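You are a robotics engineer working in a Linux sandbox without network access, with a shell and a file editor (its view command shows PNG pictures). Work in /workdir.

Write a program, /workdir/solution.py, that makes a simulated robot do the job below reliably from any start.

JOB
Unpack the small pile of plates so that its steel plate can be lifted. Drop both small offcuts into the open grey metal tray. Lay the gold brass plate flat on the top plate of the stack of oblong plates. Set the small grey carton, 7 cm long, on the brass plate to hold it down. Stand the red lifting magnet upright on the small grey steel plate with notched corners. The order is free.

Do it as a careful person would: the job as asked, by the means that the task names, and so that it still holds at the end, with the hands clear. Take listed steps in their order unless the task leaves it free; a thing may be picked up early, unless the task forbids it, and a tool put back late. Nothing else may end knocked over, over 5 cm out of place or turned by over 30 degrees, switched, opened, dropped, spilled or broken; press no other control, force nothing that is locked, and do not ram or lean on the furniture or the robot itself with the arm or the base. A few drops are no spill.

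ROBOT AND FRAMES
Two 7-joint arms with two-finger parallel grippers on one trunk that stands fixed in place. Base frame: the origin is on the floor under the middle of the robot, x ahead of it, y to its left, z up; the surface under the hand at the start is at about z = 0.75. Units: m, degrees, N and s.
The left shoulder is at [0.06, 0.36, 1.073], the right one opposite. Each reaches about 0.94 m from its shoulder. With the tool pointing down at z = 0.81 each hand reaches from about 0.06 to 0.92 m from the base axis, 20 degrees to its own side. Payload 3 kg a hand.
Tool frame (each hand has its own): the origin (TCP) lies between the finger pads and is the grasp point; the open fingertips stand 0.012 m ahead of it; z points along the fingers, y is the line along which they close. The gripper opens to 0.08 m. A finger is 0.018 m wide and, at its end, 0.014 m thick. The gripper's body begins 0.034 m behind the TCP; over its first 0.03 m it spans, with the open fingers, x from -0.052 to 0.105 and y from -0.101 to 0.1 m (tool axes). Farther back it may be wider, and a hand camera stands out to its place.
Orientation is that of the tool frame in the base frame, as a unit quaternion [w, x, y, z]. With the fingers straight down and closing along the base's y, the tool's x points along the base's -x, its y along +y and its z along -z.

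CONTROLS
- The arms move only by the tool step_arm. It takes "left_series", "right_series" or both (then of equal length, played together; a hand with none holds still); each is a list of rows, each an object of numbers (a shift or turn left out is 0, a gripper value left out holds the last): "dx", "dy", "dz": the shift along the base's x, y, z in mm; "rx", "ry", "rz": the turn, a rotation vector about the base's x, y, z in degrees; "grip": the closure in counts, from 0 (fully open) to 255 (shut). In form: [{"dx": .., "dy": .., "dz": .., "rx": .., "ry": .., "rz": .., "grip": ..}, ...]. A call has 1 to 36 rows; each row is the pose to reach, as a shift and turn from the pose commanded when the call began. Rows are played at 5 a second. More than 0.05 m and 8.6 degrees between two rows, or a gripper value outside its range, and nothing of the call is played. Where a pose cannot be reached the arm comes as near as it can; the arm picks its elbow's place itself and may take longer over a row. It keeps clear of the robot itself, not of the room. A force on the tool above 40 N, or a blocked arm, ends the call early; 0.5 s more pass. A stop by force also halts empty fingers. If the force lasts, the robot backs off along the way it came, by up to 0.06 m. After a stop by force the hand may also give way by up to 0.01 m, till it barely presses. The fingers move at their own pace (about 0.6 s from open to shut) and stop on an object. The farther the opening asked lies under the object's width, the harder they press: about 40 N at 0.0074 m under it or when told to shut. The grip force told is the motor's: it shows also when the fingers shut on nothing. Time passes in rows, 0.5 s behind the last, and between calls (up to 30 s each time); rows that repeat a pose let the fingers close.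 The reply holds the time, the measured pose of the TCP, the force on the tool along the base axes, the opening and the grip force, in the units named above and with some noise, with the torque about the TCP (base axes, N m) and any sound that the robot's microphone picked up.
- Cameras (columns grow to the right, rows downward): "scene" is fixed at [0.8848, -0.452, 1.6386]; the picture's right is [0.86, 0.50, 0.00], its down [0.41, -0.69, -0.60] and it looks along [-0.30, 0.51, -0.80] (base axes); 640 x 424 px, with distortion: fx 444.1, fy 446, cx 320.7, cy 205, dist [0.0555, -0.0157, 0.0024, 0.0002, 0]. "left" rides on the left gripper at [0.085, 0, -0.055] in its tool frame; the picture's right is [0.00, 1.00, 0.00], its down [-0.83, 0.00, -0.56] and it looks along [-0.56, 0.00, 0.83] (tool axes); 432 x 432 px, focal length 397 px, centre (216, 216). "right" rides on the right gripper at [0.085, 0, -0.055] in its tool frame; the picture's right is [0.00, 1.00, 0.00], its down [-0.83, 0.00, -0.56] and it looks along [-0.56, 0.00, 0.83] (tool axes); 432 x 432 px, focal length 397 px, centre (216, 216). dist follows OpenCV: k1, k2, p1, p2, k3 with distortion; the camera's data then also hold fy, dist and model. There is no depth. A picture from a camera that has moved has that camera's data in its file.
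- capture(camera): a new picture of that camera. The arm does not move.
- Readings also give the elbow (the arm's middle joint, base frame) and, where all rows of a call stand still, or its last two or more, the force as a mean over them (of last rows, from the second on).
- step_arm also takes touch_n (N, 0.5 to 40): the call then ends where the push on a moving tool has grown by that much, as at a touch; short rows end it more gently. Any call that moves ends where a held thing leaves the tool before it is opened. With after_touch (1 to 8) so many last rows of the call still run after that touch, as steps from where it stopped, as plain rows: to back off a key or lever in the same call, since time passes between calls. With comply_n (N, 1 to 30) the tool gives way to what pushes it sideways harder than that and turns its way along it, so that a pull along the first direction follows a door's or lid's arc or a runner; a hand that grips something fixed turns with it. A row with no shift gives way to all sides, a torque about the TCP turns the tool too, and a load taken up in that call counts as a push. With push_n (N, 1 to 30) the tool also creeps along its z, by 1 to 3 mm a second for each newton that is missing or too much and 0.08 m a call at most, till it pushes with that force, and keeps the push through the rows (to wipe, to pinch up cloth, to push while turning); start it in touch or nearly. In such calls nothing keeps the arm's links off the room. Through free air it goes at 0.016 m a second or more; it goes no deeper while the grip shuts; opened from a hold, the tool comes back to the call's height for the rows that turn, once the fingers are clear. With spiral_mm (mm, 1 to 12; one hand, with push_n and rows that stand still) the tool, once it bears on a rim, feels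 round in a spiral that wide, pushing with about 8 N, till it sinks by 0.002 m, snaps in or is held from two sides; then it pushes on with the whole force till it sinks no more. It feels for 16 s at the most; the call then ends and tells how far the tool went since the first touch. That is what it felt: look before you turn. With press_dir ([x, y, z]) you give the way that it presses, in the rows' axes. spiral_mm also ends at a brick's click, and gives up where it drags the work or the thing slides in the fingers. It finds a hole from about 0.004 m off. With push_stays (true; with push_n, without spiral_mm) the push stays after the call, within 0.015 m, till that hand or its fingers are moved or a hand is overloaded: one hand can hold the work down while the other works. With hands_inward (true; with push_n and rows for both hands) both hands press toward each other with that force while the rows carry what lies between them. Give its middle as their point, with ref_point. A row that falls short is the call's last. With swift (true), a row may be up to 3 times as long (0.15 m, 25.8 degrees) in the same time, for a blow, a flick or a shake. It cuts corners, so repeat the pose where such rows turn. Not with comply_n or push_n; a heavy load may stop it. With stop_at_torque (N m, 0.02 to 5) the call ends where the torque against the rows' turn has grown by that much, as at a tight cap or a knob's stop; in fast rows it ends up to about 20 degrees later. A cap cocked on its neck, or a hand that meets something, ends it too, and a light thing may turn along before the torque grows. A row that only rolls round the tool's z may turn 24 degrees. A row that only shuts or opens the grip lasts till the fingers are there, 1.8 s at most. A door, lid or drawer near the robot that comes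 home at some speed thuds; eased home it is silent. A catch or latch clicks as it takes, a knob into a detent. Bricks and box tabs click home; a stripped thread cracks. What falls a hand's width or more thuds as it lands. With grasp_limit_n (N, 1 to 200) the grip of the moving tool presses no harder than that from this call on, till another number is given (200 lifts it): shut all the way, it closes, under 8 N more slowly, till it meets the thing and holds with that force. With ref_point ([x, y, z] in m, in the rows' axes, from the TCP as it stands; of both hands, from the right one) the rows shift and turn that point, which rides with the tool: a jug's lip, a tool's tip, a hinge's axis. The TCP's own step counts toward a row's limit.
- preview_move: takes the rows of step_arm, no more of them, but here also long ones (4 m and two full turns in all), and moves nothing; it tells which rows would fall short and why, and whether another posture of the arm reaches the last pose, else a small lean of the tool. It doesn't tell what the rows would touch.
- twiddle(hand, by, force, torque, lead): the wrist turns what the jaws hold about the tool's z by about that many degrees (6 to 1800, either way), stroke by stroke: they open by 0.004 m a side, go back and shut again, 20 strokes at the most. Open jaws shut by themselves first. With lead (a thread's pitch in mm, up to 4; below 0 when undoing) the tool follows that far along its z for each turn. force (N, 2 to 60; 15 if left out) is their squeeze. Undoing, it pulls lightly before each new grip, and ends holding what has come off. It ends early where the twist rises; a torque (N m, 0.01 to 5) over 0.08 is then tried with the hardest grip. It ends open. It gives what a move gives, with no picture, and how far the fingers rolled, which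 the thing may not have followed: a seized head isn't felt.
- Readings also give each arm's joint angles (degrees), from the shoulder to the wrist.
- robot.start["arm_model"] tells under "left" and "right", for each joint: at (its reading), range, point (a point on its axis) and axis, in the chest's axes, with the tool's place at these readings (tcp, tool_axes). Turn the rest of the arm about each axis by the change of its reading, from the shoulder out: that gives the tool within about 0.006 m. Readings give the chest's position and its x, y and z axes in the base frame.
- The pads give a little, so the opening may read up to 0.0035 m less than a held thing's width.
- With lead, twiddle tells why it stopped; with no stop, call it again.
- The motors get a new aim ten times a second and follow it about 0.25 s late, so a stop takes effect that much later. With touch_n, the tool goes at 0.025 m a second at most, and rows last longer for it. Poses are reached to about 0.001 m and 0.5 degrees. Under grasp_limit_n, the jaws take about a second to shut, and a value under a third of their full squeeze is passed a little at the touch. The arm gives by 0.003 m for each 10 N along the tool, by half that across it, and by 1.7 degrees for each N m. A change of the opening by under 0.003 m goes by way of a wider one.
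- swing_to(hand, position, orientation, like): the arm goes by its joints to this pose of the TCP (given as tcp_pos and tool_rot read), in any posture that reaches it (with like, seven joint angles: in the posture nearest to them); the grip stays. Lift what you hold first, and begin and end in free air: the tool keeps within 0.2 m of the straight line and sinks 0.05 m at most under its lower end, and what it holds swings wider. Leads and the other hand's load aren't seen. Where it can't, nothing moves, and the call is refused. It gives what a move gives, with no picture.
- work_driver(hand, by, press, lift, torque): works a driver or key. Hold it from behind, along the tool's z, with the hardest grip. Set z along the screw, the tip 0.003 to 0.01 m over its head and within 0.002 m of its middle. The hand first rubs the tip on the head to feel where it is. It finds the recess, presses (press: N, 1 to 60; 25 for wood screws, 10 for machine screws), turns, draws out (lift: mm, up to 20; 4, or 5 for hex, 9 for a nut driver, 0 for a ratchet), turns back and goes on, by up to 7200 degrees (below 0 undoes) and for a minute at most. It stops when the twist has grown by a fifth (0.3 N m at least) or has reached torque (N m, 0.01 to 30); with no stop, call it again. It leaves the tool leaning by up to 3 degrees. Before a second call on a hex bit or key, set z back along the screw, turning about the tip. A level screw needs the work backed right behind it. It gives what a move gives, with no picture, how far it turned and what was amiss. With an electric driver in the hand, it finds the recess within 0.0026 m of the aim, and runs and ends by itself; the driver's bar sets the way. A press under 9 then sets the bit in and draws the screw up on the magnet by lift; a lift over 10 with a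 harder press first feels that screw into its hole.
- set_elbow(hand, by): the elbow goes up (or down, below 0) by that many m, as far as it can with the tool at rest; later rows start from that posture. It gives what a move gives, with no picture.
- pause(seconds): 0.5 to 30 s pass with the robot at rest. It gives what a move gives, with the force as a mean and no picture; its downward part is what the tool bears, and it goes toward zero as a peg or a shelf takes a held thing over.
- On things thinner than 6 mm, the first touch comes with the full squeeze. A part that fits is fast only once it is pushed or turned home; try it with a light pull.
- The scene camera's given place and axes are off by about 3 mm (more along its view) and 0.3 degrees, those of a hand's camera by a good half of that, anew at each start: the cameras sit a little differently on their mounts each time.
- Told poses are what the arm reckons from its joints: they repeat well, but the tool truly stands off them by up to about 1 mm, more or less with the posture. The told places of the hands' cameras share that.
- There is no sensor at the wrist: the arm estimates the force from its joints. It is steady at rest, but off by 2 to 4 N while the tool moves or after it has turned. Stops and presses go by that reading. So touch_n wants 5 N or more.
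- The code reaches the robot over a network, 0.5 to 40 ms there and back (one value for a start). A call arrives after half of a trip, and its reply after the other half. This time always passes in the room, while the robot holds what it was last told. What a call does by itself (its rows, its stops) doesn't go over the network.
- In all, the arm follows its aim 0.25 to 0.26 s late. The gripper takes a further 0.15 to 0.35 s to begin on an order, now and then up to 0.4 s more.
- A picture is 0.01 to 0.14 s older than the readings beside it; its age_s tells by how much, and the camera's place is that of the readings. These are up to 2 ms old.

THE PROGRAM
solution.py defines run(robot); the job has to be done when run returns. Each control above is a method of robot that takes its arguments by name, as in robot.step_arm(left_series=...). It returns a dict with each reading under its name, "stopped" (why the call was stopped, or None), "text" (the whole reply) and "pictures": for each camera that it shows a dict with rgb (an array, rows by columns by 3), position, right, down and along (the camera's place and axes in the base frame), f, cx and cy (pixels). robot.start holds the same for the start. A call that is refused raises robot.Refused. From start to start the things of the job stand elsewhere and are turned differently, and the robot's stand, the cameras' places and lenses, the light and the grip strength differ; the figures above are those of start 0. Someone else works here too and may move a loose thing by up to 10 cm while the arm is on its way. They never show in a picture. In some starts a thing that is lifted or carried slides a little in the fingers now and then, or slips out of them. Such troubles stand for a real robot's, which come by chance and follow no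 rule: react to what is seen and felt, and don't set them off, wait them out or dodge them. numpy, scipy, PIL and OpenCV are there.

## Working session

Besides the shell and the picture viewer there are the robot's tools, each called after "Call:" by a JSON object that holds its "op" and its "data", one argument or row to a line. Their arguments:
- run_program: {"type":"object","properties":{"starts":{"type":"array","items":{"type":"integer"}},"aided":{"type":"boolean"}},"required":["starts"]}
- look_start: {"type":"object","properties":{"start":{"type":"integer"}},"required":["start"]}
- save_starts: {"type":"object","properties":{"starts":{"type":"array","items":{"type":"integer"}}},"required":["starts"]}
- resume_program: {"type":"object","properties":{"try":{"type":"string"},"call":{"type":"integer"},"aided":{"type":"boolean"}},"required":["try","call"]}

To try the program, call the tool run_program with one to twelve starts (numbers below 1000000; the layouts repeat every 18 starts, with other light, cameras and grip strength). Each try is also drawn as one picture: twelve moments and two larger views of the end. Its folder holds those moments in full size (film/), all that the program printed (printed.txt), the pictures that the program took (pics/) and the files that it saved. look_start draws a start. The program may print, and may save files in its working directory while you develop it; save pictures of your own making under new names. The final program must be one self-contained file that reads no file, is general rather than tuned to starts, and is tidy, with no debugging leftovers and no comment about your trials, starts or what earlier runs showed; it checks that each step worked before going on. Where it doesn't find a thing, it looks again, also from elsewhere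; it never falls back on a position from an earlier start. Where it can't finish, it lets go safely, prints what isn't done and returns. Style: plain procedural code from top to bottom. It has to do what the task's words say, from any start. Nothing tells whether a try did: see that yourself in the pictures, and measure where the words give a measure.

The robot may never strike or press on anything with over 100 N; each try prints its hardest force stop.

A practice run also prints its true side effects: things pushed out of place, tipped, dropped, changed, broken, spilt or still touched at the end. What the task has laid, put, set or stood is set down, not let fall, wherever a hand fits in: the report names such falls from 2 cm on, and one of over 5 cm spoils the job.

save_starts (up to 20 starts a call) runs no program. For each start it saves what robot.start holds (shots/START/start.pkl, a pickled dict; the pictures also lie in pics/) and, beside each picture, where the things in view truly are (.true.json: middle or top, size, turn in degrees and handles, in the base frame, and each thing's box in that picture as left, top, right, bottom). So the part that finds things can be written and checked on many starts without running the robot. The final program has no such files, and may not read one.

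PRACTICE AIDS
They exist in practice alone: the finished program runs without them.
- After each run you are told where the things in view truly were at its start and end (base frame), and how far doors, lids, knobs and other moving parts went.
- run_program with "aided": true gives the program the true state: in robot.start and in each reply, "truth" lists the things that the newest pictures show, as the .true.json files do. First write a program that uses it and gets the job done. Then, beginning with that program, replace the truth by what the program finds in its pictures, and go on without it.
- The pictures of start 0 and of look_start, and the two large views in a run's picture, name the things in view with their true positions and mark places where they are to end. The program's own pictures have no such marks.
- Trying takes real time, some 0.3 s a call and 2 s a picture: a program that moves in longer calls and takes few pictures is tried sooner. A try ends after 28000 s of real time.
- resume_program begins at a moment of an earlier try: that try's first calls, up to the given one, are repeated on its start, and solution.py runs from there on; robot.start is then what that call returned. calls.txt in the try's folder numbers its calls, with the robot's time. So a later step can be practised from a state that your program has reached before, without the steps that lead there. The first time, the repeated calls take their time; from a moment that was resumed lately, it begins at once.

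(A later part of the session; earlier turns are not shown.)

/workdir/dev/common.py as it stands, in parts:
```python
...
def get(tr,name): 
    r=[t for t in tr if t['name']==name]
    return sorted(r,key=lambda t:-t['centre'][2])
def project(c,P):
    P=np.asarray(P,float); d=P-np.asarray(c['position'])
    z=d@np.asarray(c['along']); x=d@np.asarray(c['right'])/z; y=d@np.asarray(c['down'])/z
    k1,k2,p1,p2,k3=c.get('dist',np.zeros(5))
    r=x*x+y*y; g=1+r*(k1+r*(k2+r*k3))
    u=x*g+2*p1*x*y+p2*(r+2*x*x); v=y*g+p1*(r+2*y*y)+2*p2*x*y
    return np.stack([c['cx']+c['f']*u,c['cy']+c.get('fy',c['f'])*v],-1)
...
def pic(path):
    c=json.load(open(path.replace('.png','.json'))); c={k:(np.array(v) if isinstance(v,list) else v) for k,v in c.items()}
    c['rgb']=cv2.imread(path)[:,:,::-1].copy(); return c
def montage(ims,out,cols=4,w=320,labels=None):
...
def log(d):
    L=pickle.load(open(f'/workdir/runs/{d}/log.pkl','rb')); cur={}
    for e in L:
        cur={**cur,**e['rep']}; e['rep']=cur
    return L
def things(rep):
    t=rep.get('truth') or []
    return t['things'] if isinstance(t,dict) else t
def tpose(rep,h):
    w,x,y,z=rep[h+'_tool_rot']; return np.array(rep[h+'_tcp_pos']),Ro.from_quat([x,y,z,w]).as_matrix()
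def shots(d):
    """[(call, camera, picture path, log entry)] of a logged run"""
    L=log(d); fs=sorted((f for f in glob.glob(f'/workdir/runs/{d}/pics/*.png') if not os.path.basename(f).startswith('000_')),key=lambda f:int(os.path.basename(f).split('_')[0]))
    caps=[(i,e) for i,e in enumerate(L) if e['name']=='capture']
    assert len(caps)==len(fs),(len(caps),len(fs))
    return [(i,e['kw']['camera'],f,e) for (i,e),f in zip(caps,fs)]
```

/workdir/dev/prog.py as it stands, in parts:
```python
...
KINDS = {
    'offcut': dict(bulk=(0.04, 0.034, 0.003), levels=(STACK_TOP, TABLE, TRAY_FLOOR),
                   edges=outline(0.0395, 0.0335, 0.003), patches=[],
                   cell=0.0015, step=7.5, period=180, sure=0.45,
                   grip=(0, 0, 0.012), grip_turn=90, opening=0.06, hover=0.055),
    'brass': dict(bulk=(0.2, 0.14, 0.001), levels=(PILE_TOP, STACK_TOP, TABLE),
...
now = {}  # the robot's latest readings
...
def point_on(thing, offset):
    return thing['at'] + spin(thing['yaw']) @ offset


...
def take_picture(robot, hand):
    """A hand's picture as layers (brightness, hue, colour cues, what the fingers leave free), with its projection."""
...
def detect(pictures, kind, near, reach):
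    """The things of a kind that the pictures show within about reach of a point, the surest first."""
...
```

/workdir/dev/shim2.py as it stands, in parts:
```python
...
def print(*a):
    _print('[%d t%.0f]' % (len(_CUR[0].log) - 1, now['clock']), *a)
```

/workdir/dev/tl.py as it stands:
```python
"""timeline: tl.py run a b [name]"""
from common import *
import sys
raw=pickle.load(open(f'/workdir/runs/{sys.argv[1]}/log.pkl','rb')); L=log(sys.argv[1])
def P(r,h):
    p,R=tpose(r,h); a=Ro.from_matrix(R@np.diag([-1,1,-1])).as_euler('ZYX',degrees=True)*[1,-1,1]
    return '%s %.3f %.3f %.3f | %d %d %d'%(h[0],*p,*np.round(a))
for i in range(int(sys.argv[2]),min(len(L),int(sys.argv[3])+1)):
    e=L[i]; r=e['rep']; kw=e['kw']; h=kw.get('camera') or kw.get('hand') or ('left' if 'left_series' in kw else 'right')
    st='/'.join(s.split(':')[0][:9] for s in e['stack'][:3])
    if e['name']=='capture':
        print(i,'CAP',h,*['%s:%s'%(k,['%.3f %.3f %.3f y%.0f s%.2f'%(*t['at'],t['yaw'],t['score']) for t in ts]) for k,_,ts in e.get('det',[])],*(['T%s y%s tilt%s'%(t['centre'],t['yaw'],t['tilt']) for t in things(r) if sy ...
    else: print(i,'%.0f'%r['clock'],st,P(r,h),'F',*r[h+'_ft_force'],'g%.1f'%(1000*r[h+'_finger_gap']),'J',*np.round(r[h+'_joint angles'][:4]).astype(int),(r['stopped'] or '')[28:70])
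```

```bash
cd /workdir/dev; cat > redo.py <<'E'
"""offline re-detection helpers"""
from common import *
import importlib, prog as P
class R:
    def __init__(s,f): s.f=f
    def capture(s,camera): return {'pictures':{camera:pic(s.f)}}
def picture(f,cam,e):
    P.now.update(e['rep']); return P.take_picture(R(f),cam)
def draw(f,ts,col=(0,255,0)):
    c=pic(f); im=c['rgb'].copy()
    for t in ts:
        for h,u0,v0,u1,v1 in P.KINDS[t['kind']]['edges']:
            for q in ((u0,v0),(u1,v1)):
                a=project(c,P.point_on(t,[*q,h])); cv2.circle(im,tuple(np.round(a).astype(int)),2,col,-1)
    return im
E
cat > d1.py <<'E'
from redo import *
S=shots('008_start22'); ims=[];lab=[]
P.borne=lambda k,p:p[2]==P.STACK_TOP
P.KINDS['offcut']['sure']=0.1
for i,cam,f,e in S:
    for k,reach,ts in e.get('det',[]):
        if k=='offcut' and (reach==0.02 or i==21):
            p,_=tpose(e['rep'],cam); pc=picture(f,cam,e)
            r=P.detect([pc],'offcut',p if reach==.02 else np.array([.75,.13,0]),0.02)
            print(i,[(t['at'].round(3),round(t['yaw']),round(t['score'],2)) for t in r],[round(t['score'],2) for t in ts])
            if i in(21,25,35) or ts: ims.append(draw(f,r[:1])); lab.append(i)
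montage(ims[:6],'/tmp/a.png',3,432,lab)
E
python3 d1.py; cat ../runs/008_start22/printed.txt
```

```text
21 [(array([0.751, 0.13 , 0.777]), 2, np.float64(0.81)), (array([0.728, 0.118, 0.777]), 180, np.float64(0.18)), (array([0.732, 0.15 , 0.777]), 174, np.float64(0.14))] [np.float64(0.79)]
25 [(array([0.751, 0.131, 0.777]), 8, np.float64(0.41)), (array([0.765, 0.102, 0.777]), 70, np.float64(0.17)), (array([0.736, 0.109, 0.777]), 93, np.float64(0.16))] []
35 [(array([0.751, 0.131, 0.777]), 8, np.float64(0.41)), (array([0.737, 0.108, 0.777]), 105, np.float64(0.14))] []
45 [(array([0.753, 0.132, 0.777]), 2, np.float64(0.37)), (array([0.731, 0.112, 0.777]), 4, np.float64(0.18)), (array([0.764, 0.103, 0.777]), 75, np.float64(0.15))] []
55 [(array([0.752, 0.131, 0.777]), 6, np.float64(0.38)), (array([0.734, 0.109, 0.777]), 120, np.float64(0.14))] []
65 [(array([0.751, 0.132, 0.777]), 3, np.float64(0.38)), (array([0.737, 0.106, 0.777]), 99, np.float64(0.17))] []
75 [(array([0.752, 0.131, 0.777]), 8, np.float64(0.38)), (array([0.731, 0.119, 0.777]), 180, np.float64(0.18)), (array([0.767, 0.105, 0.777]), 158, np.float64(0.16))] []
85 [(array([0.751, 0.131, 0.777]), 4, np.float64(0.42)), (array([0.764, 0.103, 0.777]), 68, np.float64(0.16))] []
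95 [(array([0.752, 0.131, 0.777]), 6, np.float64(0.42)), (array([0.767, 0.107, 0.777]), 160, np.float64(0.17)), (array([0.729, 0.118, 0.777]), 2, np.float64(0.16))] []
105 [(array([0.751, 0.131, 0.777]), 9, np.float64(0.38)), (array([0.737, 0.107, 0.777]), 105, np.float64(0.16))] []
115 [(array([0.75 , 0.131, 0.777]), 4, np.float64(0.46)), (array([0.768, 0.105, 0.777]), 172, np.float64(0.16)), (array([0.738, 0.106, 0.777]), 106, np.float64(0.15))] [np.float64(0.46)]
242 [(array([0.578, 0.318, 0.777]), 52, np.float64(0.75)), (array([0.57 , 0.293, 0.777]), 106, np.float64(0.16))] [np.float64(0.73)]
[25 t48] Trying again: the offcut is no longer as it was seen
[35 t58] Trying again: the offcut is no longer as it was seen
[45 t69] Trying again: the offcut is no longer as it was seen
[55 t79] Trying again: the offcut is no longer as it was seen
[65 t91] Trying again: the offcut is no longer as it was seen
[75 t102] Trying again: the offcut is no longer as it was seen
[85 t112] Trying again: the offcut is no longer as it was seen
[95 t122] Trying again: the offcut is no longer as it was seen
[105 t132] Trying again: the offcut is no longer as it was seen
[159 t211] Trying again: the carton is no longer as it was seen
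[266 t375] Done: offcuts into the tray
[266 t375] Done: brass plate onto the stack
[266 t375] Done: carton onto the brass plate
[266 t375] Done: magnet onto the steel plate
[266 t375] Done: hands clear
```

View /tmp/a.png

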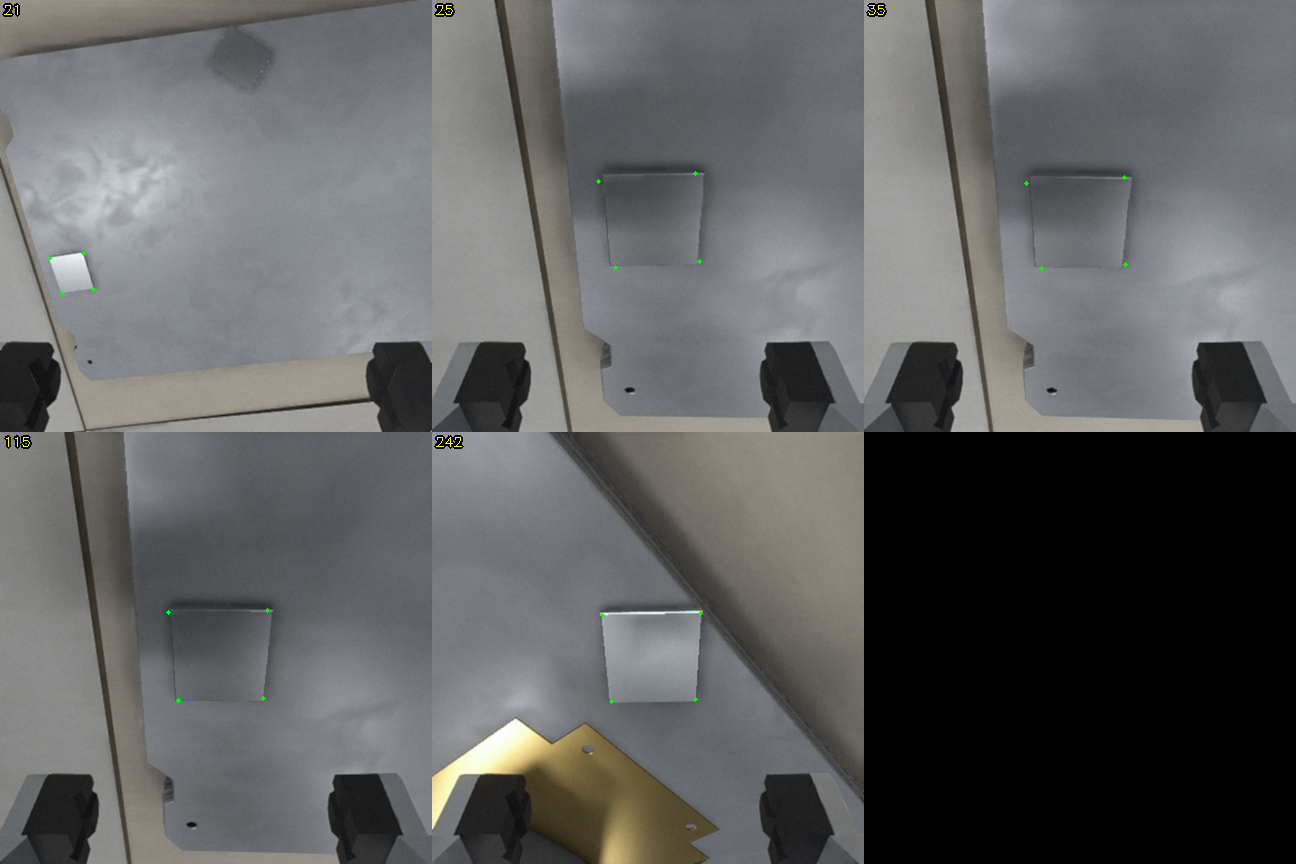

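```bash
cd /workdir/dev; python3 tl.py 008_start22 154 166 carton | cut -c1-200; echo; python3 tl.py 008_start24 103 114 carton | cut -c1-200;  echo; python3 tl.py 008_start20 21 36 offcut | cut -c1-220; echo;  python3 tl.py 008_start20 72 88 offcut | cut -c1-220;
```

```text
154 206 move/travel/look_at r 0.671 -0.170 1.129 | 17 -10 0 F 3.4 -0.5 -2.9 g80.1 J 12 22 6 78 
155 CAP right carton:['0.732 -0.150 0.886 y90 s1.20'] T[0.73, -0.15, 0.909] y-90.0 tilt0
156 208 set_finge/close_in/set_carto r 0.671 -0.170 1.129 | 17 -10 0 F 2.1 -1.2 -1.3 g80.1 J 12 22 6 78 
157 210 move/travel/close_in r 0.733 -0.149 0.980 | 90 0 0 F 3.7 -0.1 -1.5 g80.1 J 5 34 16 86 
158 211 move/travel/close_in r 0.732 -0.150 0.970 | 90 0 0 F 3.6 -0.5 -1.5 g80.1 J 5 34 16 86 
159 CAP right carton:[] T[0.739, -0.194, 0.909] y-90.0 tilt0
160 212 move/travel/look_at r 0.732 -0.150 0.980 | 90 0 0 F 2.3 -0.9 -3.8 g80.1 J 5 33 16 86 
161 215 move/travel/look_at r 0.672 -0.169 1.128 | 17 -11 0 F 0.2 1.5 -0.5 g80.1 J 13 23 6 76 
162 CAP right carton:['0.741 -0.195 0.886 y90 s1.17'] T[0.739, -0.194, 0.909] y-90.0 tilt0
163 216 set_finge/close_in/set_carto r 0.672 -0.168 1.128 | 17 -10 0 F 0.3 -0.1 0.0 g80.1 J 13 23 6 76 
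164 219 move/travel/close_in r 0.741 -0.196 0.980 | 90 0 0 F 1.8 0.2 -2.1 g80.1 J 2 33 15 87 
165 220 move/travel/close_in r 0.742 -0.195 0.970 | 90 0 0 F 2.4 -0.9 -1.2 g80.1 J 2 33 14 87 
166 CAP right carton:['0.739 -0.193 0.886 y90 s1.14'] T[0.739, -0.194, 0.909] y-90.0 tilt0

103 165 move/travel/look_at l 0.614 0.126 1.024 | -23 -16 0 F 0.8 1.8 -1.9 g79.9 J 18 22 6 94 
104 CAP left carton:['0.651 0.109 0.777 y90 s1.03'] T[0.651, 0.109, 0.799] y-90.0 tilt0
105 167 set_finge/close_in/set_carto l 0.615 0.124 1.023 | -23 -17 0 F 1.0 2.4 -1.6 g79.9 J 18 22 6 93 
106 170 move/travel/close_in l 0.651 0.110 0.920 | -90 0 0 F 0.6 1.8 -2.2 g79.9 J 9 27 15 106 
107 170 move/travel/close_in l 0.651 0.109 0.861 | -90 0 0 F 0.1 4.2 -1.5 g79.9 J 10 33 14 106 
108 CAP left carton:[] T[0.703, 0.101, 0.799] y-90.0 tilt0
109 172 move/travel/look_at l 0.650 0.110 0.920 | -90 0 0 F -0.6 3.5 -1.7 g79.9 J 9 27 15 106 
110 174 move/travel/look_at l 0.616 0.124 1.024 | -23 -16 0 F 1.8 0.4 -2.9 g79.9 J 18 22 6 94 
111 CAP left carton:['0.735 0.093 0.777 y90 s1.10'] T[0.735, 0.096, 0.799] y-90.0 tilt0
112 176 set_finge/close_in/set_carto l 0.616 0.124 1.024 | -23 -16 0 F 3.6 0.8 -2.0 g79.9 J 18 22 6 94 
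113 179 move/travel/close_in l 0.736 0.094 0.920 | -90 0 0 F -0.9 4.4 -2.6 g79.9 J 10 42 15 81 
114 180 move/travel/close_in l 0.735 0.092 0.862 | -90 0 0 F -0.5 1.6 0.3 g79.9 J 10 46 15 82 

21 CAP left offcut:['0.713 0.128 0.777 y126 s0.86', '0.818 0.273 0.777 y45 s0.62'] T[0.711, 0.129, 0.778] y-53.0 tilt0 T[0.814, 0.273, 0.778] y46.0 tilt0
22 39 set_finge/close_in/drop_offc l 0.647 0.240 1.051 | -12 -13 0 F 1.2 -0.7 0.1 g60.0 J 6 18 6 95 
23 41 move/travel/close_in l 0.714 0.128 0.921 | -54 0 0 F -0.5 -1.8 0.8 g60.0 J 9 35 13 92 
24 42 move/travel/close_in l 0.713 0.127 0.844 | -54 0 0 F -0.6 -2.1 2.6 g60.0 J 10 42 12 92 
25 CAP left offcut:['0.712 0.127 0.777 y126 s0.81'] T[0.711, 0.129, 0.778] y-53.0 tilt0 T[0.814, 0.273, 0.778] y46.0 tilt0
26 43 move/close_in/drop_offc l 0.712 0.127 0.838 | -54 0 0 F -0.7 -1.9 1.0 g60.0 J 10 42 12 92 
27 44 move/drop_offc/accomplis l 0.712 0.128 0.799 | -54 0 0 F -0.3 -2.5 0.9 g60.0 J 10 46 11 92 
28 46 move/drop_offc/accomplis l 0.713 0.127 0.790 | -54 0 0 F 0.0 1.0 0.8 g60.0 J 10 48 11 91 : the force on the tool changed by as much
29 48 set_finge/pinch/drop_offc l 0.713 0.128 0.790 | -54 0 0 F -0.5 0.3 0.6 g0.0 J 10 48 11 91 
30 49 set_finge/pinch/drop_offc l 0.713 0.128 0.790 | -54 0 0 F -0.7 -0.2 0.5 g60.2 J 10 48 11 91 
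31 50 move/travel/look_at l 0.712 0.128 0.919 | -54 0 0 F 0.3 -0.6 -0.8 g60.2 J 8 35 13 92 
32 52 move/travel/look_at l 0.426 -0.081 0.999 | -50 -20 0 F 0.4 2.2 -0.5 g60.2 J 31 22 22 99 
33 53 set_finge/look_at/find l 0.426 -0.081 0.999 | -50 -20 0 F -0.6 1.8 -0.2 g80.0 J 31 22 22 99 
34 CAP left tray:['0.440 -0.098 0.750 y23 s1.17'] offcut:[] T[0.768, 0.108, 0.778] y-53.0 tilt0 T[0.814, 0.273, 0.778] y46.0 tilt0
35 56 move/travel/look_at l 0.636 0.156 1.075 | -20 -12 0 F 2.3 1.8 -2.5 g80.0 J 12 18 9 91 
36 CAP left offcut:['0.816 0.273 0.777 y46 s0.82', '0.770 0.107 0.777 y128 s0.81'] T[0.768, 0.108, 0.778] y-53.0 tilt0 T[0.814, 0.273, 0.778] y46.0 tilt0

72 CAP left offcut:['0.585 -0.032 0.750 y135 s0.53'] T[0.584, -0.03, 0.751] y-52.0 tilt0 T[0.539, -0.046, 0.751] y45.0 tilt0
73 101 set_finge/close_in/drop_offc l 0.647 0.151 1.100 | -19 -6 0 F -0.2 0.8 -2.0 g60.0 J 16 16 4 92 
74 103 move/travel/close_in l 0.585 -0.033 0.921 | -45 0 0 F -0.5 1.7 -1.6 g60.0 J 26 29 12 102 
75 104 move/travel/close_in l 0.585 -0.033 0.817 | -45 0 0 F 0.2 1.7 -0.5 g60.0 J 28 39 10 102 
76 CAP left offcut:['0.585 -0.031 0.750 y128 s0.73'] T[0.584, -0.03, 0.751] y-52.0 tilt0 T[0.539, -0.046, 0.751] y45.0 tilt0
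77 104 move/close_in/drop_offc l 0.585 -0.030 0.813 | -52 0 0 F -0.5 -0.3 -0.5 g60.0 J 26 39 11 102 
78 106 move/drop_offc/accomplis l 0.586 -0.031 0.771 | -53 0 0 F -2.0 0.7 -0.7 g60.0 J 27 44 10 101 
79 107 move/drop_offc/accomplis l 0.586 -0.031 0.766 | -53 0 0 F 0.9 -0.3 1.2 g60.0 J 27 45 10 100 : the force on the tool changed by as much
80 108 set_finge/pinch/drop_offc l 0.585 -0.031 0.766 | -53 0 0 F 1.2 0.0 0.8 g0.0 J 27 45 10 100 
81 110 set_finge/pinch/drop_offc l 0.585 -0.031 0.766 | -53 0 0 F 1.1 0.3 0.6 g60.4 J 27 45 10 100 
82 111 move/travel/look_at l 0.586 -0.031 0.920 | -53 0 0 F 1.8 0.6 -0.8 g60.4 J 24 29 14 102 
83 112 move/travel/look_at l 0.426 -0.081 0.999 | -50 -20 0 F 2.6 0.8 0.5 g60.4 J 34 21 18 99 
84 114 set_finge/look_at/find l 0.426 -0.081 0.999 | -50 -20 0 F 1.3 1.6 0.8 g80.0 J 34 21 18 99 
85 CAP left tray:['0.440 -0.098 0.750 y23 s1.16'] offcut:[] T[0.583, -0.031, 0.751] y-51.0 tilt0 T[0.539, -0.046, 0.751] y45.0 tilt0
86 115 move/travel/look_at l 0.533 0.005 1.053 | -37 -15 0 F 2.4 0.0 -0.7 g80.0 J 26 18 13 95 
87 CAP left offcut:['0.541 -0.047 0.750 y45 s0.84', '0.585 -0.032 0.750 y129 s0.82'] T[0.583, -0.031, 0.751] y-51.0 tilt0 T[0.539, -0.046, 0.751] y45.0 tilt0
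88 117 set_finge/close_in/drop_offc l 0.533 0.006 1.052 | -37 -15 0 F 1.9 0.3 0.0 g60.0 J 26 18 13 95 
```

```bash
cd /workdir/dev; python3 tl.py 008_start26 23 38 offcut | cut -c1-220; echo;  python3 tl.py 008_start28 20 36 offcut | cut -c1-220;
```

```text
23 CAP left offcut:['0.618 0.112 0.777 y106 s0.81', '0.810 0.181 0.777 y66 s0.68'] T[0.618, 0.113, 0.778] y107.0 tilt0 T[0.809, 0.182, 0.778] y-113.0 tilt0
24 44 set_finge/close_in/drop_offc l 0.674 0.241 1.044 | -11 -9 0 F -0.2 -1.1 0.7 g60.0 J 7 20 4 94 
25 45 move/travel/close_in l 0.618 0.112 0.920 | 17 0 0 F -1.2 0.8 3.1 g60.0 J 20 21 4 113 
26 47 move/travel/close_in l 0.619 0.113 0.844 | 16 0 0 F -1.0 -0.1 1.4 g60.0 J 20 29 4 114 
27 CAP left offcut:['0.618 0.112 0.777 y106 s0.75'] T[0.618, 0.113, 0.778] y107.0 tilt0 T[0.809, 0.182, 0.778] y-113.0 tilt0
28 48 move/close_in/drop_offc l 0.618 0.112 0.839 | 17 0 0 F 0.8 -0.4 3.1 g60.0 J 20 30 4 114 
29 49 move/drop_offc/accomplis l 0.617 0.112 0.799 | 17 0 0 F -0.4 0.1 3.1 g60.0 J 21 35 3 113 
30 51 move/drop_offc/accomplis l 0.618 0.112 0.789 | 17 0 0 F 0.4 -1.1 0.2 g60.0 J 21 36 3 113 : the force on the tool changed by as much
31 52 set_finge/pinch/drop_offc l 0.618 0.112 0.789 | 17 0 0 F -0.7 -1.1 -1.0 g0.0 J 21 36 3 113 
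32 54 set_finge/pinch/drop_offc l 0.618 0.112 0.789 | 17 0 0 F 0.0 -0.2 -0.7 g60.2 J 21 36 3 113 
33 56 move/travel/look_at l 0.619 0.112 0.919 | 17 0 0 F -0.5 -0.5 -1.8 g60.2 J 20 22 4 113 
34 58 move/travel/look_at l 0.451 0.015 1.000 | -42 -20 0 F 0.6 -0.4 -4.5 g60.2 J 24 12 18 112 
35 59 set_finge/look_at/find l 0.451 0.014 1.000 | -41 -20 0 F 1.5 -1.2 -3.5 g80.0 J 24 12 18 112 
36 CAP left tray:['0.468 -0.000 0.750 y95 s1.01'] offcut:[] T[0.676, 0.162, 0.778] y116.0 tilt0 T[0.809, 0.182, 0.778] y-113.0 tilt0
37 61 move/travel/look_at l 0.581 0.130 1.083 | -24 -19 0 F 0.0 -0.7 -2.8 g80.0 J 15 16 10 93 
38 CAP left offcut:['0.678 0.162 0.777 y116 s0.85'] T[0.676, 0.162, 0.778] y116.0 tilt0 T[0.809, 0.182, 0.778] y-113.0 tilt0

20 CAP left offcut:['0.840 0.313 0.777 y6 s0.81', '0.718 0.168 0.777 y2 s0.79'] T[0.718, 0.168, 0.778] y0.0 tilt0 T[0.842, 0.314, 0.778] y7.0 tilt0
21 42 set_finge/close_in/drop_offc l 0.673 0.242 1.044 | -11 -10 0 F -1.7 0.9 -1.3 g59.9 J 7 20 4 94 
22 44 move/travel/close_in l 0.830 0.312 0.921 | 6 10 0 F -1.4 -0.8 -0.1 g59.9 J 5 44 -1 78 
23 45 move/travel/close_in l 0.830 0.312 0.843 | 6 10 0 F -1.0 1.9 0.1 g59.9 J 5 51 -1 78 
24 CAP left offcut:['0.841 0.314 0.777 y8 s0.66'] T[0.718, 0.168, 0.778] y0.0 tilt0 T[0.842, 0.314, 0.778] y7.0 tilt0
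25 46 move/close_in/drop_offc l 0.832 0.312 0.838 | 7 10 0 F -1.4 1.4 0.4 g59.9 J 5 52 -2 76 
26 47 move/drop_offc/accomplis l 0.840 0.314 0.798 | 8 10 0 F -0.5 0.8 0.0 g59.9 J 5 58 -2 72 
27 49 move/drop_offc/accomplis l 0.842 0.314 0.790 | 8 10 0 F 0.1 -1.0 0.7 g59.9 J 5 59 -2 71 : the force on the tool changed by as much
28 50 set_finge/pinch/drop_offc l 0.842 0.314 0.790 | 7 10 0 F -0.6 -0.9 0.4 g0.0 J 5 59 -2 71 
29 52 set_finge/pinch/drop_offc l 0.842 0.314 0.790 | 7 10 0 F -0.5 -0.5 0.6 g59.9 J 5 59 -2 71 
30 53 move/travel/look_at l 0.841 0.314 0.920 | 7 10 0 F -0.5 -0.7 0.2 g59.9 J 5 47 -2 74 
31 56 move/travel/look_at l 0.528 -0.132 0.985 | -46 -5 0 F -0.9 0.9 0.3 g59.9 J 33 32 17 87 
32 57 set_finge/look_at/find l 0.528 -0.132 0.985 | -46 -5 0 F -0.8 -0.2 0.5 g79.9 J 33 32 17 87 
33 CAP left tray:['0.589 -0.195 0.750 y91 s0.92'] offcut:[] T[0.718, 0.168, 0.778] y0.0 tilt0 T[0.9, 0.296, 0.778] y11.0 tilt0
34 60 move/travel/look_at l 0.718 0.321 1.061 | -3 -3 0 F 0.6 -0.8 0.2 g79.9 J 4 22 0 89 
35 CAP left offcut:['0.719 0.169 0.777 y0 s0.81', '0.899 0.295 0.777 y10 s0.64'] T[0.718, 0.168, 0.778] y0.0 tilt0 T[0.9, 0.296, 0.778] y11.0 tilt0
36 62 set_finge/close_in/drop_offc l 0.718 0.321 1.060 | -4 -3 0 F 0.9 0.3 -0.2 g59.9 J 4 22 0 89 
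```

```bash
cd /workdir/dev; nproc; ls ../runs | tail -20; python3 - <<'E'
from common import *
L=log('008_start20')
for t in things(L[0]['rep']): print(t['name'],t['centre'],t.get('size'),t['yaw'])
E
```

```text
2
003_start9
004_start9
005_start2
006_start1
006_start17
006_start9
007_start0
007_start1
007_start10
007_start15
008_start20
008_start21
008_start22
008_start24
008_start25
008_start26
008_start28
008_start29
008_start30
008_start32
aluminium offcut [0.711, 0.129, 0.778] [0.04, 0.034, 0.003] -53.0
scrap tray [0.44, -0.096, 0.77] [0.16, 0.11, 0.04] -156.0
aluminium offcut [0.814, 0.273, 0.778] [0.04, 0.034, 0.003] 46.0
brass cover plate [0.73, -0.2, 0.932] [0.2, 0.14, 0.001] 0.0
oblong aluminium plate [0.716, 0.327, 0.775] [0.548, 0.33, 0.003] -90.0
lifting magnet [0.467, -0.511, 0.818] [0.098, 0.064, 0.136] -25.0
steel cover plate [0.73, -0.2, 0.886] [0.2, 0.14, 0.002] -90.0
oblong aluminium plate [0.716, 0.327, 0.772] [0.548, 0.33, 0.003] -90.0
oblong aluminium plate [0.716, 0.326, 0.769] [0.548, 0.33, 0.003] -90.0
oblong aluminium plate [0.716, 0.327, 0.766] [0.548, 0.33, 0.003] -90.0
oblong aluminium plate [0.716, 0.326, 0.763] [0.548, 0.33, 0.003] -90.0
oblong aluminium plate [0.716, 0.327, 0.76] [0.548, 0.33, 0.003] -90.0
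oblong aluminium plate [0.717, 0.328, 0.757] [0.548, 0.33, 0.003] -90.0
oblong aluminium plate [0.716, 0.327, 0.754] [0.548, 0.33, 0.003] -90.0
oblong aluminium plate [0.716, 0.326, 0.751] [0.548, 0.33, 0.003] -90.0
square carton [0.73, -0.2, 0.862] [0.1, 0.1, 0.045] -90.0
```

```bash
cd /workdir/dev; cat > d2.py <<'E'
from common import *
import collections,sys
names={'offcut':'offcut','tray':'scrap tray','brass':'brass','stack':'oblong','magnet':'magnet','steel':'steel cover'}
D=collections.defaultdict(list)
for run in sorted(os.listdir('../runs')):
    if run[:3] not in sys.argv[1:]: continue
    for i,e in enumerate(log(run)):
        for k,reach,ts in e.get('det',[]):
            T=[t for t in things(e['rep']) if (names[k] in t['name'] if k!='carton' else 'carton' in t['name'] and t['size'][0]<.08)]
            for t in ts:
                d=min([np.hypot(*(np.array(q['centre'][:2])-t['at'][:2])) for q in T]+[9])
                D[k,reach==.02,d<.012].append((round(float(t['score']),2),round(float(d),3),run[4:],i))
for k in sorted(D):
    v=sorted(D[k]); print(k,len(v),'maxerr',max(x[1] for x in v),v[:5] if k[2] else v)
E
python3 d2.py 007 008
```

```text
('brass', False, np.True_) 56 maxerr 0.004 [(0.72, 0.001, 'start15', 75), (0.72, 0.003, 'start28', 10), (0.73, 0.003, 'start30', 195), (0.74, 0.001, 'start15', 23), (0.74, 0.002, 'start26', 169)]
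('carton', False, np.True_) 61 maxerr 0.005 [(1.0, 0.003, 'start30', 131), (1.01, 0.0, 'start28', 127), (1.02, 0.001, 'start15', 118), (1.03, 0.0, 'start24', 104), (1.03, 0.001, 'start32', 104)]
('carton', True, np.True_) 31 maxerr 0.007 [(0.94, 0.001, 'start15', 105), (0.96, 0.002, 'start30', 135), (0.96, 0.002, 'start30', 150), (1.0, 0.001, 'start21', 109), (1.0, 0.002, 'start20', 175)]
('magnet', False, np.False_) 8 maxerr 0.095 [(0.96, 0.095, 'start28', 170), (0.97, 0.068, 'start10', 250), (0.99, 0.062, 'start0', 177), (1.0, 0.059, 'start0', 186), (1.0, 0.063, 'start22', 265), (1.0, 0.064, 'start29', 147), (1.0, 0.065, 'start29', 157), (1.01, 0.063, 'start22', 221)]
('magnet', False, np.True_) 56 maxerr 0.006 [(0.96, 0.004, 'start25', 124), (0.99, 0.005, 'start1', 155), (1.04, 0.006, 'start15', 137), (1.05, 0.006, 'start15', 14), (1.07, 0.004, 'start22', 198)]
('magnet', True, np.True_) 14 maxerr 0.006 [(1.11, 0.005, 'start0', 160), (1.15, 0.006, 'start10', 232), (1.16, 0.005, 'start29', 129), (1.16, 0.006, 'start15', 143), (1.17, 0.005, 'start28', 152)]
('offcut', False, np.True_) 147 maxerr 0.005 [(0.46, 0.003, 'start0', 67), (0.51, 0.002, 'start32', 41), (0.52, 0.001, 'start24', 20), (0.53, 0.002, 'start20', 72), (0.54, 0.001, 'start32', 20)]
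('offcut', True, np.True_) 37 maxerr 0.009 [(0.46, 0.003, 'start22', 115), (0.53, 0.001, 'start15', 35), (0.54, 0.0, 'start28', 39), (0.54, 0.002, 'start10', 39), (0.56, 0.001, 'start1', 49)]
('stack', False, np.False_) 9 maxerr 0.072 [(0.4, 0.068, 'start32', 7), (0.42, 0.067, 'start21', 8), (0.42, 0.072, 'start20', 7), (0.43, 0.06, 'start30', 7), (0.43, 0.062, 'start26', 7), (0.45, 0.057, 'start10', 7), (0.45, 0.07, 'start15', 7), (0.46, 0.059, 'start24', 8), (0.47, 0.057, 'start28', 7)]
('stack', False, np.True_) 14 maxerr 0.007 [(0.47, 0.003, 'start1', 7), (0.48, 0.001, 'start25', 8), (0.5, 0.001, 'start29', 7), (0.51, 0.004, 'start22', 7), (0.52, 0.002, 'start32', 7)]
('steel', False, np.True_) 14 maxerr 0.004 [(0.59, 0.001, 'start29', 125), (0.61, 0.002, 'start26', 143), (0.62, 0.001, 'start1', 157), (0.62, 0.001, 'start15', 139), (0.64, 0.003, 'start24', 132)]
('tray', False, np.True_) 115 maxerr 0.007 [(0.82, 0.004, 'start28', 46), (0.82, 0.005, 'start28', 73), (0.83, 0.002, 'start15', 26), (0.86, 0.006, 'start30', 41), (0.88, 0.007, 'start30', 20)]
```

```bash
cd /workdir/dev; cat > d3.py <<'E'
from common import *
import collections,sys
for kind in ('stack','magnet'):
  for run in sorted(os.listdir('../runs')):
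    if run[:3] not in sys.argv[1:]: continue
    out=[]
    for i,e in enumerate(log(run)):
        for k,reach,ts in e.get('det',[]):
            if k==kind and (ts or 'survey' not in ' '.join(e['stack']) or k=='stack'): out.append('%d:'%i+','.join('%.2f%s'%(t['score'],'^' if t['at'][2]>.8 else '') for t in ts)+(str([(t['at'][:2].round(3).tolist(),round(t['yaw'])) for t in ts]) if k=='stack' else ''))
    print(kind,run,*out)
E
python3 d3.py 007 008
```

```text
stack 007_start0 7:0.54[([0.715, 0.372], 90)]
stack 007_start1 7:0.47[([0.718, 0.428], 90)]
stack 007_start10 7:0.61,0.45[([0.762, 0.325], 90), ([0.822, 0.325], 91)]
stack 007_start15 7:0.61,0.45[([0.715, 0.325], 90), ([0.787, 0.324], 91)]
stack 008_start20 7:0.56,0.42[([0.717, 0.325], 91), ([0.789, 0.324], 90)]
stack 008_start21 8:0.63,0.42[([0.715, 0.326], 90), ([0.784, 0.329], 90)]
stack 008_start22 7:0.51[([0.72, 0.378], 90)]
stack 008_start24 8:0.64,0.46[([0.765, 0.325], 90), ([0.825, 0.325], 90)]
stack 008_start25 8:0.48[([0.717, 0.428], 90)]
stack 008_start26 7:0.59,0.43[([0.767, 0.325], 91), ([0.827, 0.328], 91)]
stack 008_start28 7:0.65,0.47[([0.765, 0.325], 90), ([0.822, 0.327], 91)]
stack 008_start29 7:0.50[([0.715, 0.428], 90)]
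stack 008_start30 7:0.59,0.43[([0.712, 0.372], 90), ([0.775, 0.372], 90)]
stack 008_start32 7:0.52,0.40[([0.715, 0.375], 90), ([0.784, 0.375], 89)]
magnet 007_start0 16:1.23 154:1.27 160:1.11 177:1.17^,0.99 186:1.15^,1.00
magnet 007_start1 14:1.29 155:0.99 161:1.22 178:1.12^ 187:1.10^
magnet 007_start10 16:1.26 226:1.25 232:1.15 250:1.22^,0.97 260:1.23^
magnet 007_start15 14:1.05 137:1.04 143:1.16 160:1.21^ 169:1.23^
magnet 008_start20 16:1.11 190:1.29 196:1.21 214:1.29^ 224:1.30^
magnet 008_start21 15:1.36 124:1.24 130:1.19 148:1.21^ 158:1.21^
magnet 008_start22 16:1.09 198:1.07 204:1.27 221:1.20^,1.01 265:1.22^,1.00
magnet 008_start24 15:1.28 130:1.26 136:1.21 153:1.28^ 163:1.29^
magnet 008_start25 15:1.17 124:0.96 130:1.21 147:1.12^ 157:1.14^
magnet 008_start26 18:1.35 141:1.32 147:1.23 164:1.27^ 174:1.27^
magnet 008_start28 14:1.29 146:1.22 152:1.17 170:1.20^,0.96 181:1.18^
magnet 008_start29 14:1.26 123:1.20 129:1.16 147:1.15^,1.00 157:1.16^,1.00
magnet 008_start30 16:1.33 165:1.20 171:1.23 189:1.19^ 200:1.20^
magnet 008_start32 14:1.32 123:1.25 129:1.21 147:1.20^ 157:1.20^
```

```bash
cd /workdir/dev; grep -H Trying ../runs/00[78]*/printed.txt | grep -v "offcut is no" | cut -c9-; python3 tl.py 008_start30 98 160 carton | cut -c1-150
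```

```text
007_start1/printed.txt:[58 t90] Trying again: the load slipped out of the fingers
007_start10/printed.txt:[81 t128] Trying again: the load slipped out of the fingers
007_start10/printed.txt:[108 t166] Trying again: the load slipped out of the fingers
007_start10/printed.txt:[109 t166] Trying again: stopped in row 1 (left hand): the held thing left the tool; the commanded pose is now the measured one
007_start10/printed.txt:[128 t192] Trying again: the load slipped out of the fingers
007_start10/printed.txt:[150 t228] Trying again: the load slipped out of the fingers
007_start10/printed.txt:[168 t264] Trying again: stopped in row 11 (left hand): the arm was blocked (forearm on something outside); the commanded pose is now the measured one
007_start10/printed.txt:[185 t288] Trying again: the load slipped out of the fingers
007_start10/printed.txt:[186 t289] Trying again: stopped in row 3 (right hand): the held thing left the tool; the commanded pose is now the measured one
007_start15/printed.txt:[44 t63] Trying again: the load slipped out of the fingers
008_start20/printed.txt:[30 t49] Trying again: the fingers did not get the offcut
008_start20/printed.txt:[47 t71] Trying again: the load slipped out of the fingers
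008_start20/printed.txt:[64 t92] Trying again: the load slipped out of the fingers
008_start20/printed.txt:[81 t110] Trying again: the fingers did not get the offcut
008_start21/printed.txt:[35 t60] Trying again: the load slipped out of the fingers
008_start22/printed.txt:[159 t211] Trying again: the carton is no longer as it was seen
008_start24/printed.txt:[108 t170] Trying again: the carton is no longer as it was seen
008_start26/printed.txt:[32 t54] Trying again: the fingers did not get the offcut
008_start28/printed.txt:[29 t52] Trying again: the fingers did not get the offcut
008_start30/printed.txt:[110 t164] Trying again: the load slipped out of the fingers
008_start30/printed.txt:[141 t214] Trying again: the load slipped out of the fingers
98 147 move/travel/rest l 0.550 0.499 1.121 | 0 0 0 F 1.6 0.6 -2.6 g80.0 J 15 -10 -29 121 
99 148 rest/accomplis l 0.550 0.499 1.120 | 0 0 0 F 1.6 1.3 -0.9 g80.0 J -3 -8 -13 121 
100 152 move/travel/look_at r 0.668 -0.168 1.128 | 18 -11 0 F -0.3 0.2 -0.3 g80.0 J 10 23 10 78 
101 CAP right carton:['0.728 -0.149 0.886 y90 s1.18'] T[0.73, -0.15, 0.909] y-90.0 tilt0
102 153 set_finge/close_in/set_carto r 0.668 -0.168 1.128 | 18 -11 0 F -0.3 -0.3 -0.3 g80.0 J 10 23 10 78 
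103 157 move/travel/close_in r 0.727 -0.148 0.980 | 90 0 0 F -1.2 0.1 -0.1 g80.0 J 3 33 19 87 
104 157 move/travel/close_in r 0.727 -0.149 0.971 | 90 0 0 F -0.6 -0.6 0.1 g80.0 J 2 34 19 87 
105 CAP right carton:['0.728 -0.151 0.886 y90 s1.17'] T[0.73, -0.15, 0.909] y-90.0 tilt0
106 158 move/close_in/set_carto r 0.728 -0.151 0.964 | 90 0 0 F -0.5 -0.2 -0.6 g80.0 J 2 34 19 88 
107 161 move/set_carto/accomplis r 0.728 -0.151 0.910 | 90 0 0 F 0.0 0.3 0.9 g80.0 J 3 38 18 90 
108 162 set_finge/pinch/set_carto r 0.728 -0.151 0.910 | 90 0 0 F 0.1 0.3 1.0 g59.6 J 3 38 18 90 
109 163 move/travel/set_carto r 0.728 -0.151 0.950 | 90 0 0 F -0.4 0.0 0.7 g49.6 J 2 35 18 88 
110 164 set_finge/move/travel r 0.728 -0.151 0.950 | 90 0 0 F -0.2 0.4 0.9 g0.0 J 2 35 18 88 ): the held thing left the tool; the comma
111 166 set_finge/let_go/accomplis r 0.728 -0.151 0.950 | 90 0 0 F -0.1 0.4 0.8 g30.0 J 2 35 18 88 
112 168 move/travel/look_at r 0.669 -0.167 1.129 | 17 -11 0 F -0.9 0.5 -1.1 g30.0 J 11 23 9 77 
113 170 set_finge/look_at/find r 0.669 -0.167 1.129 | 17 -11 0 F 0.3 0.4 -0.9 g79.6 J 11 23 9 77 
114 CAP right carton:['0.726 -0.149 0.886 y90 s1.19'] T[0.728, -0.15, 0.909] y-90.0 tilt0
115 171 set_finge/close_in/set_carto r 0.669 -0.167 1.129 | 17 -11 0 F 0.6 0.4 -1.1 g79.6 J 11 23 9 77 
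116 174 move/travel/close_in r 0.726 -0.150 0.979 | 90 0 0 F 0.1 0.2 1.7 g79.6 J 3 32 18 88 
117 175 move/travel/close_in r 0.726 -0.148 0.971 | 90 0 0 F -0.5 -0.7 -0.4 g79.6 J 3 33 18 88 
118 CAP right carton:['0.726 -0.151 0.886 y89 s1.18'] T[0.728, -0.15, 0.909] y-90.0 tilt0
119 176 move/close_in/set_carto r 0.726 -0.151 0.965 | 89 0 0 F -0.7 0.6 0.5 g79.6 J 3 33 18 88 
120 178 move/set_carto/accomplis r 0.726 -0.151 0.909 | 89 0 0 F -0.4 -0.5 1.5 g79.6 J 4 37 17 90 
121 180 set_finge/pinch/set_carto r 0.725 -0.151 0.909 | 89 0 0 F 1.1 -0.7 0.4 g60.0 J 4 37 17 91 
122 181 move/travel/set_carto r 0.725 -0.151 0.949 | 89 0 0 F 0.3 -1.5 -2.3 g60.0 J 3 34 18 89 
123 184 move/travel/set_carto r 0.598 0.156 0.950 | 89 0 0 F 0.5 -2.1 -1.0 g60.0 J 30 45 21 72 
124 186 move/travel/set_carto r 0.596 0.157 0.826 | 89 0 0 F -0.1 0.0 -0.5 g60.0 J 31 54 18 75 
125 189 move/set_carto/accomplis r 0.597 0.157 0.800 | 89 0 0 F 0.5 -1.3 0.1 g60.0 J 31 57 18 73 d): the force on the tool changed by as mu
126 190 set_finge/set_carto/accomplis r 0.597 0.157 0.800 | 89 0 0 F 0.1 -1.1 0.9 g80.0 J 31 57 18 73 
127 191 move/set_carto/accomplis r 0.597 0.156 0.871 | 89 0 0 F 0.7 -0.2 -0.6 g80.0 J 30 50 19 75 
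128 192 move/travel/rest r 0.597 0.156 0.920 | 89 0 0 F 0.3 -0.7 -0.2 g80.0 J 30 46 20 74 
129 196 move/travel/rest r 0.449 -0.550 1.120 | 0 0 0 F 1.8 -0.5 -1.9 g80.0 J -15 -22 -10 134 
130 198 move/travel/look_at l 0.576 0.165 1.026 | -21 -20 0 F 0.0 3.4 -3.7 g80.0 J 15 15 6 102 
131 CAP left carton:['0.595 0.156 0.777 y90 s1.00'] T[0.597, 0.158, 0.799] y-91.0 tilt0
132 200 set_finge/close_in/set_carto l 0.576 0.164 1.026 | -21 -20 0 F -0.7 2.9 -3.5 g80.0 J 15 15 6 103 
133 203 move/travel/close_in l 0.595 0.156 0.920 | -90 0 0 F 1.3 3.1 -3.1 g80.0 J 8 16 13 122 
134 204 move/travel/close_in l 0.595 0.155 0.862 | -90 0 0 F 0.2 2.9 -3.9 g80.0 J 9 23 12 123 
135 CAP left carton:['0.595 0.159 0.777 y90 s0.96'] T[0.597, 0.158, 0.799] y-91.0 tilt0
136 205 move/close_in/set_carto l 0.594 0.159 0.855 | -90 0 0 F 1.7 1.8 -3.9 g80.0 J 8 23 12 123 
137 207 move/set_carto/accomplis l 0.594 0.159 0.801 | -90 0 0 F 0.0 0.0 -0.9 g80.0 J 10 30 10 122 
138 209 set_finge/pinch/set_carto l 0.594 0.159 0.801 | -90 0 0 F -0.2 0.3 -0.4 g59.6 J 10 30 10 122 
139 210 move/travel/set_carto l 0.594 0.159 0.841 | -90 0 0 F -0.5 -0.2 0.4 g59.6 J 9 25 12 123 
140 213 move/travel/set_carto l 0.710 0.357 0.841 | -90 0 0 F -2.2 0.7 0.7 g0.0 J -8 35 9 104 ): the held thing left the tool; the comma
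141 214 set_finge/move/travel l 0.709 0.356 0.841 | -90 0 0 F -3.4 0.5 0.8 g0.0 J -8 35 9 104 
142 215 set_finge/let_go/accomplis l 0.709 0.356 0.841 | -90 0 0 F -3.1 0.5 0.9 g30.0 J -8 35 9 104 
143 216 move/travel/look_at l 0.709 0.356 0.920 | -90 0 0 F 0.4 0.7 0.1 g30.0 J -9 28 10 104 
144 219 move/travel/look_at l 0.574 0.164 1.026 | -21 -20 0 F 0.1 0.8 2.5 g30.0 J 14 15 8 103 
145 220 set_finge/look_at/find l 0.574 0.164 1.026 | -21 -20 0 F -1.8 1.9 2.0 g80.0 J 14 15 8 103 
146 CAP left carton:['0.659 0.268 0.777 y90 s1.06'] T[0.661, 0.272, 0.8] y-90.0 tilt1
147 222 set_finge/close_in/set_carto l 0.574 0.164 1.025 | -21 -20 0 F -1.7 1.7 2.0 g80.0 J 14 15 8 103 
148 225 move/travel/close_in l 0.659 0.268 0.921 | -90 0 0 F -0.9 -1.1 0.8 g80.0 J -2 21 12 114 
149 226 move/travel/close_in l 0.658 0.267 0.861 | -90 0 0 F -1.2 0.5 -0.5 g80.0 J -2 27 11 115 
150 CAP left carton:['0.659 0.272 0.777 y89 s0.96'] T[0.661, 0.272, 0.8] y-90.0 tilt1
151 226 move/close_in/set_carto l 0.659 0.273 0.856 | -91 0 0 F -2.4 -0.3 -0.5 g80.0 J -2 28 10 115 
152 229 move/set_carto/accomplis l 0.659 0.271 0.801 | -91 0 0 F 1.0 -0.1 1.0 g80.0 J -1 34 9 114 
153 231 set_finge/pinch/set_carto l 0.659 0.271 0.801 | -91 0 0 F 1.4 0.1 0.9 g60.0 J -1 34 9 114 
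154 232 move/travel/set_carto l 0.658 0.272 0.841 | -91 0 0 F 0.4 0.3 -0.4 g60.0 J -2 29 10 115 
155 233 move/travel/set_carto l 0.715 0.365 0.842 | -91 0 0 F 1.3 -0.5 -0.4 g60.0 J -9 36 9 103 
156 234 move/travel/set_carto l 0.714 0.366 0.825 | -91 0 0 F 1.1 -1.7 0.0 g60.0 J -9 38 9 103 
157 237 move/set_carto/accomplis l 0.714 0.365 0.802 | -91 0 0 F -0.8 2.6 -1.5 g59.6 J -9 40 9 102 ): the force on the tool changed by as muc
158 238 set_finge/set_carto/accomplis l 0.714 0.365 0.802 | -91 0 0 F 0.0 2.6 -1.0 g79.6 J -9 40 9 102 
159 239 move/set_carto/accomplis l 0.715 0.366 0.870 | -91 0 0 F 1.3 3.4 -1.5 g79.6 J -10 33 10 103 
160 240 move/travel/look_at l 0.715 0.365 0.920 | -91 0 0 F 0.9 2.7 -2.1 g79.6 J -10 28 11 102 
```

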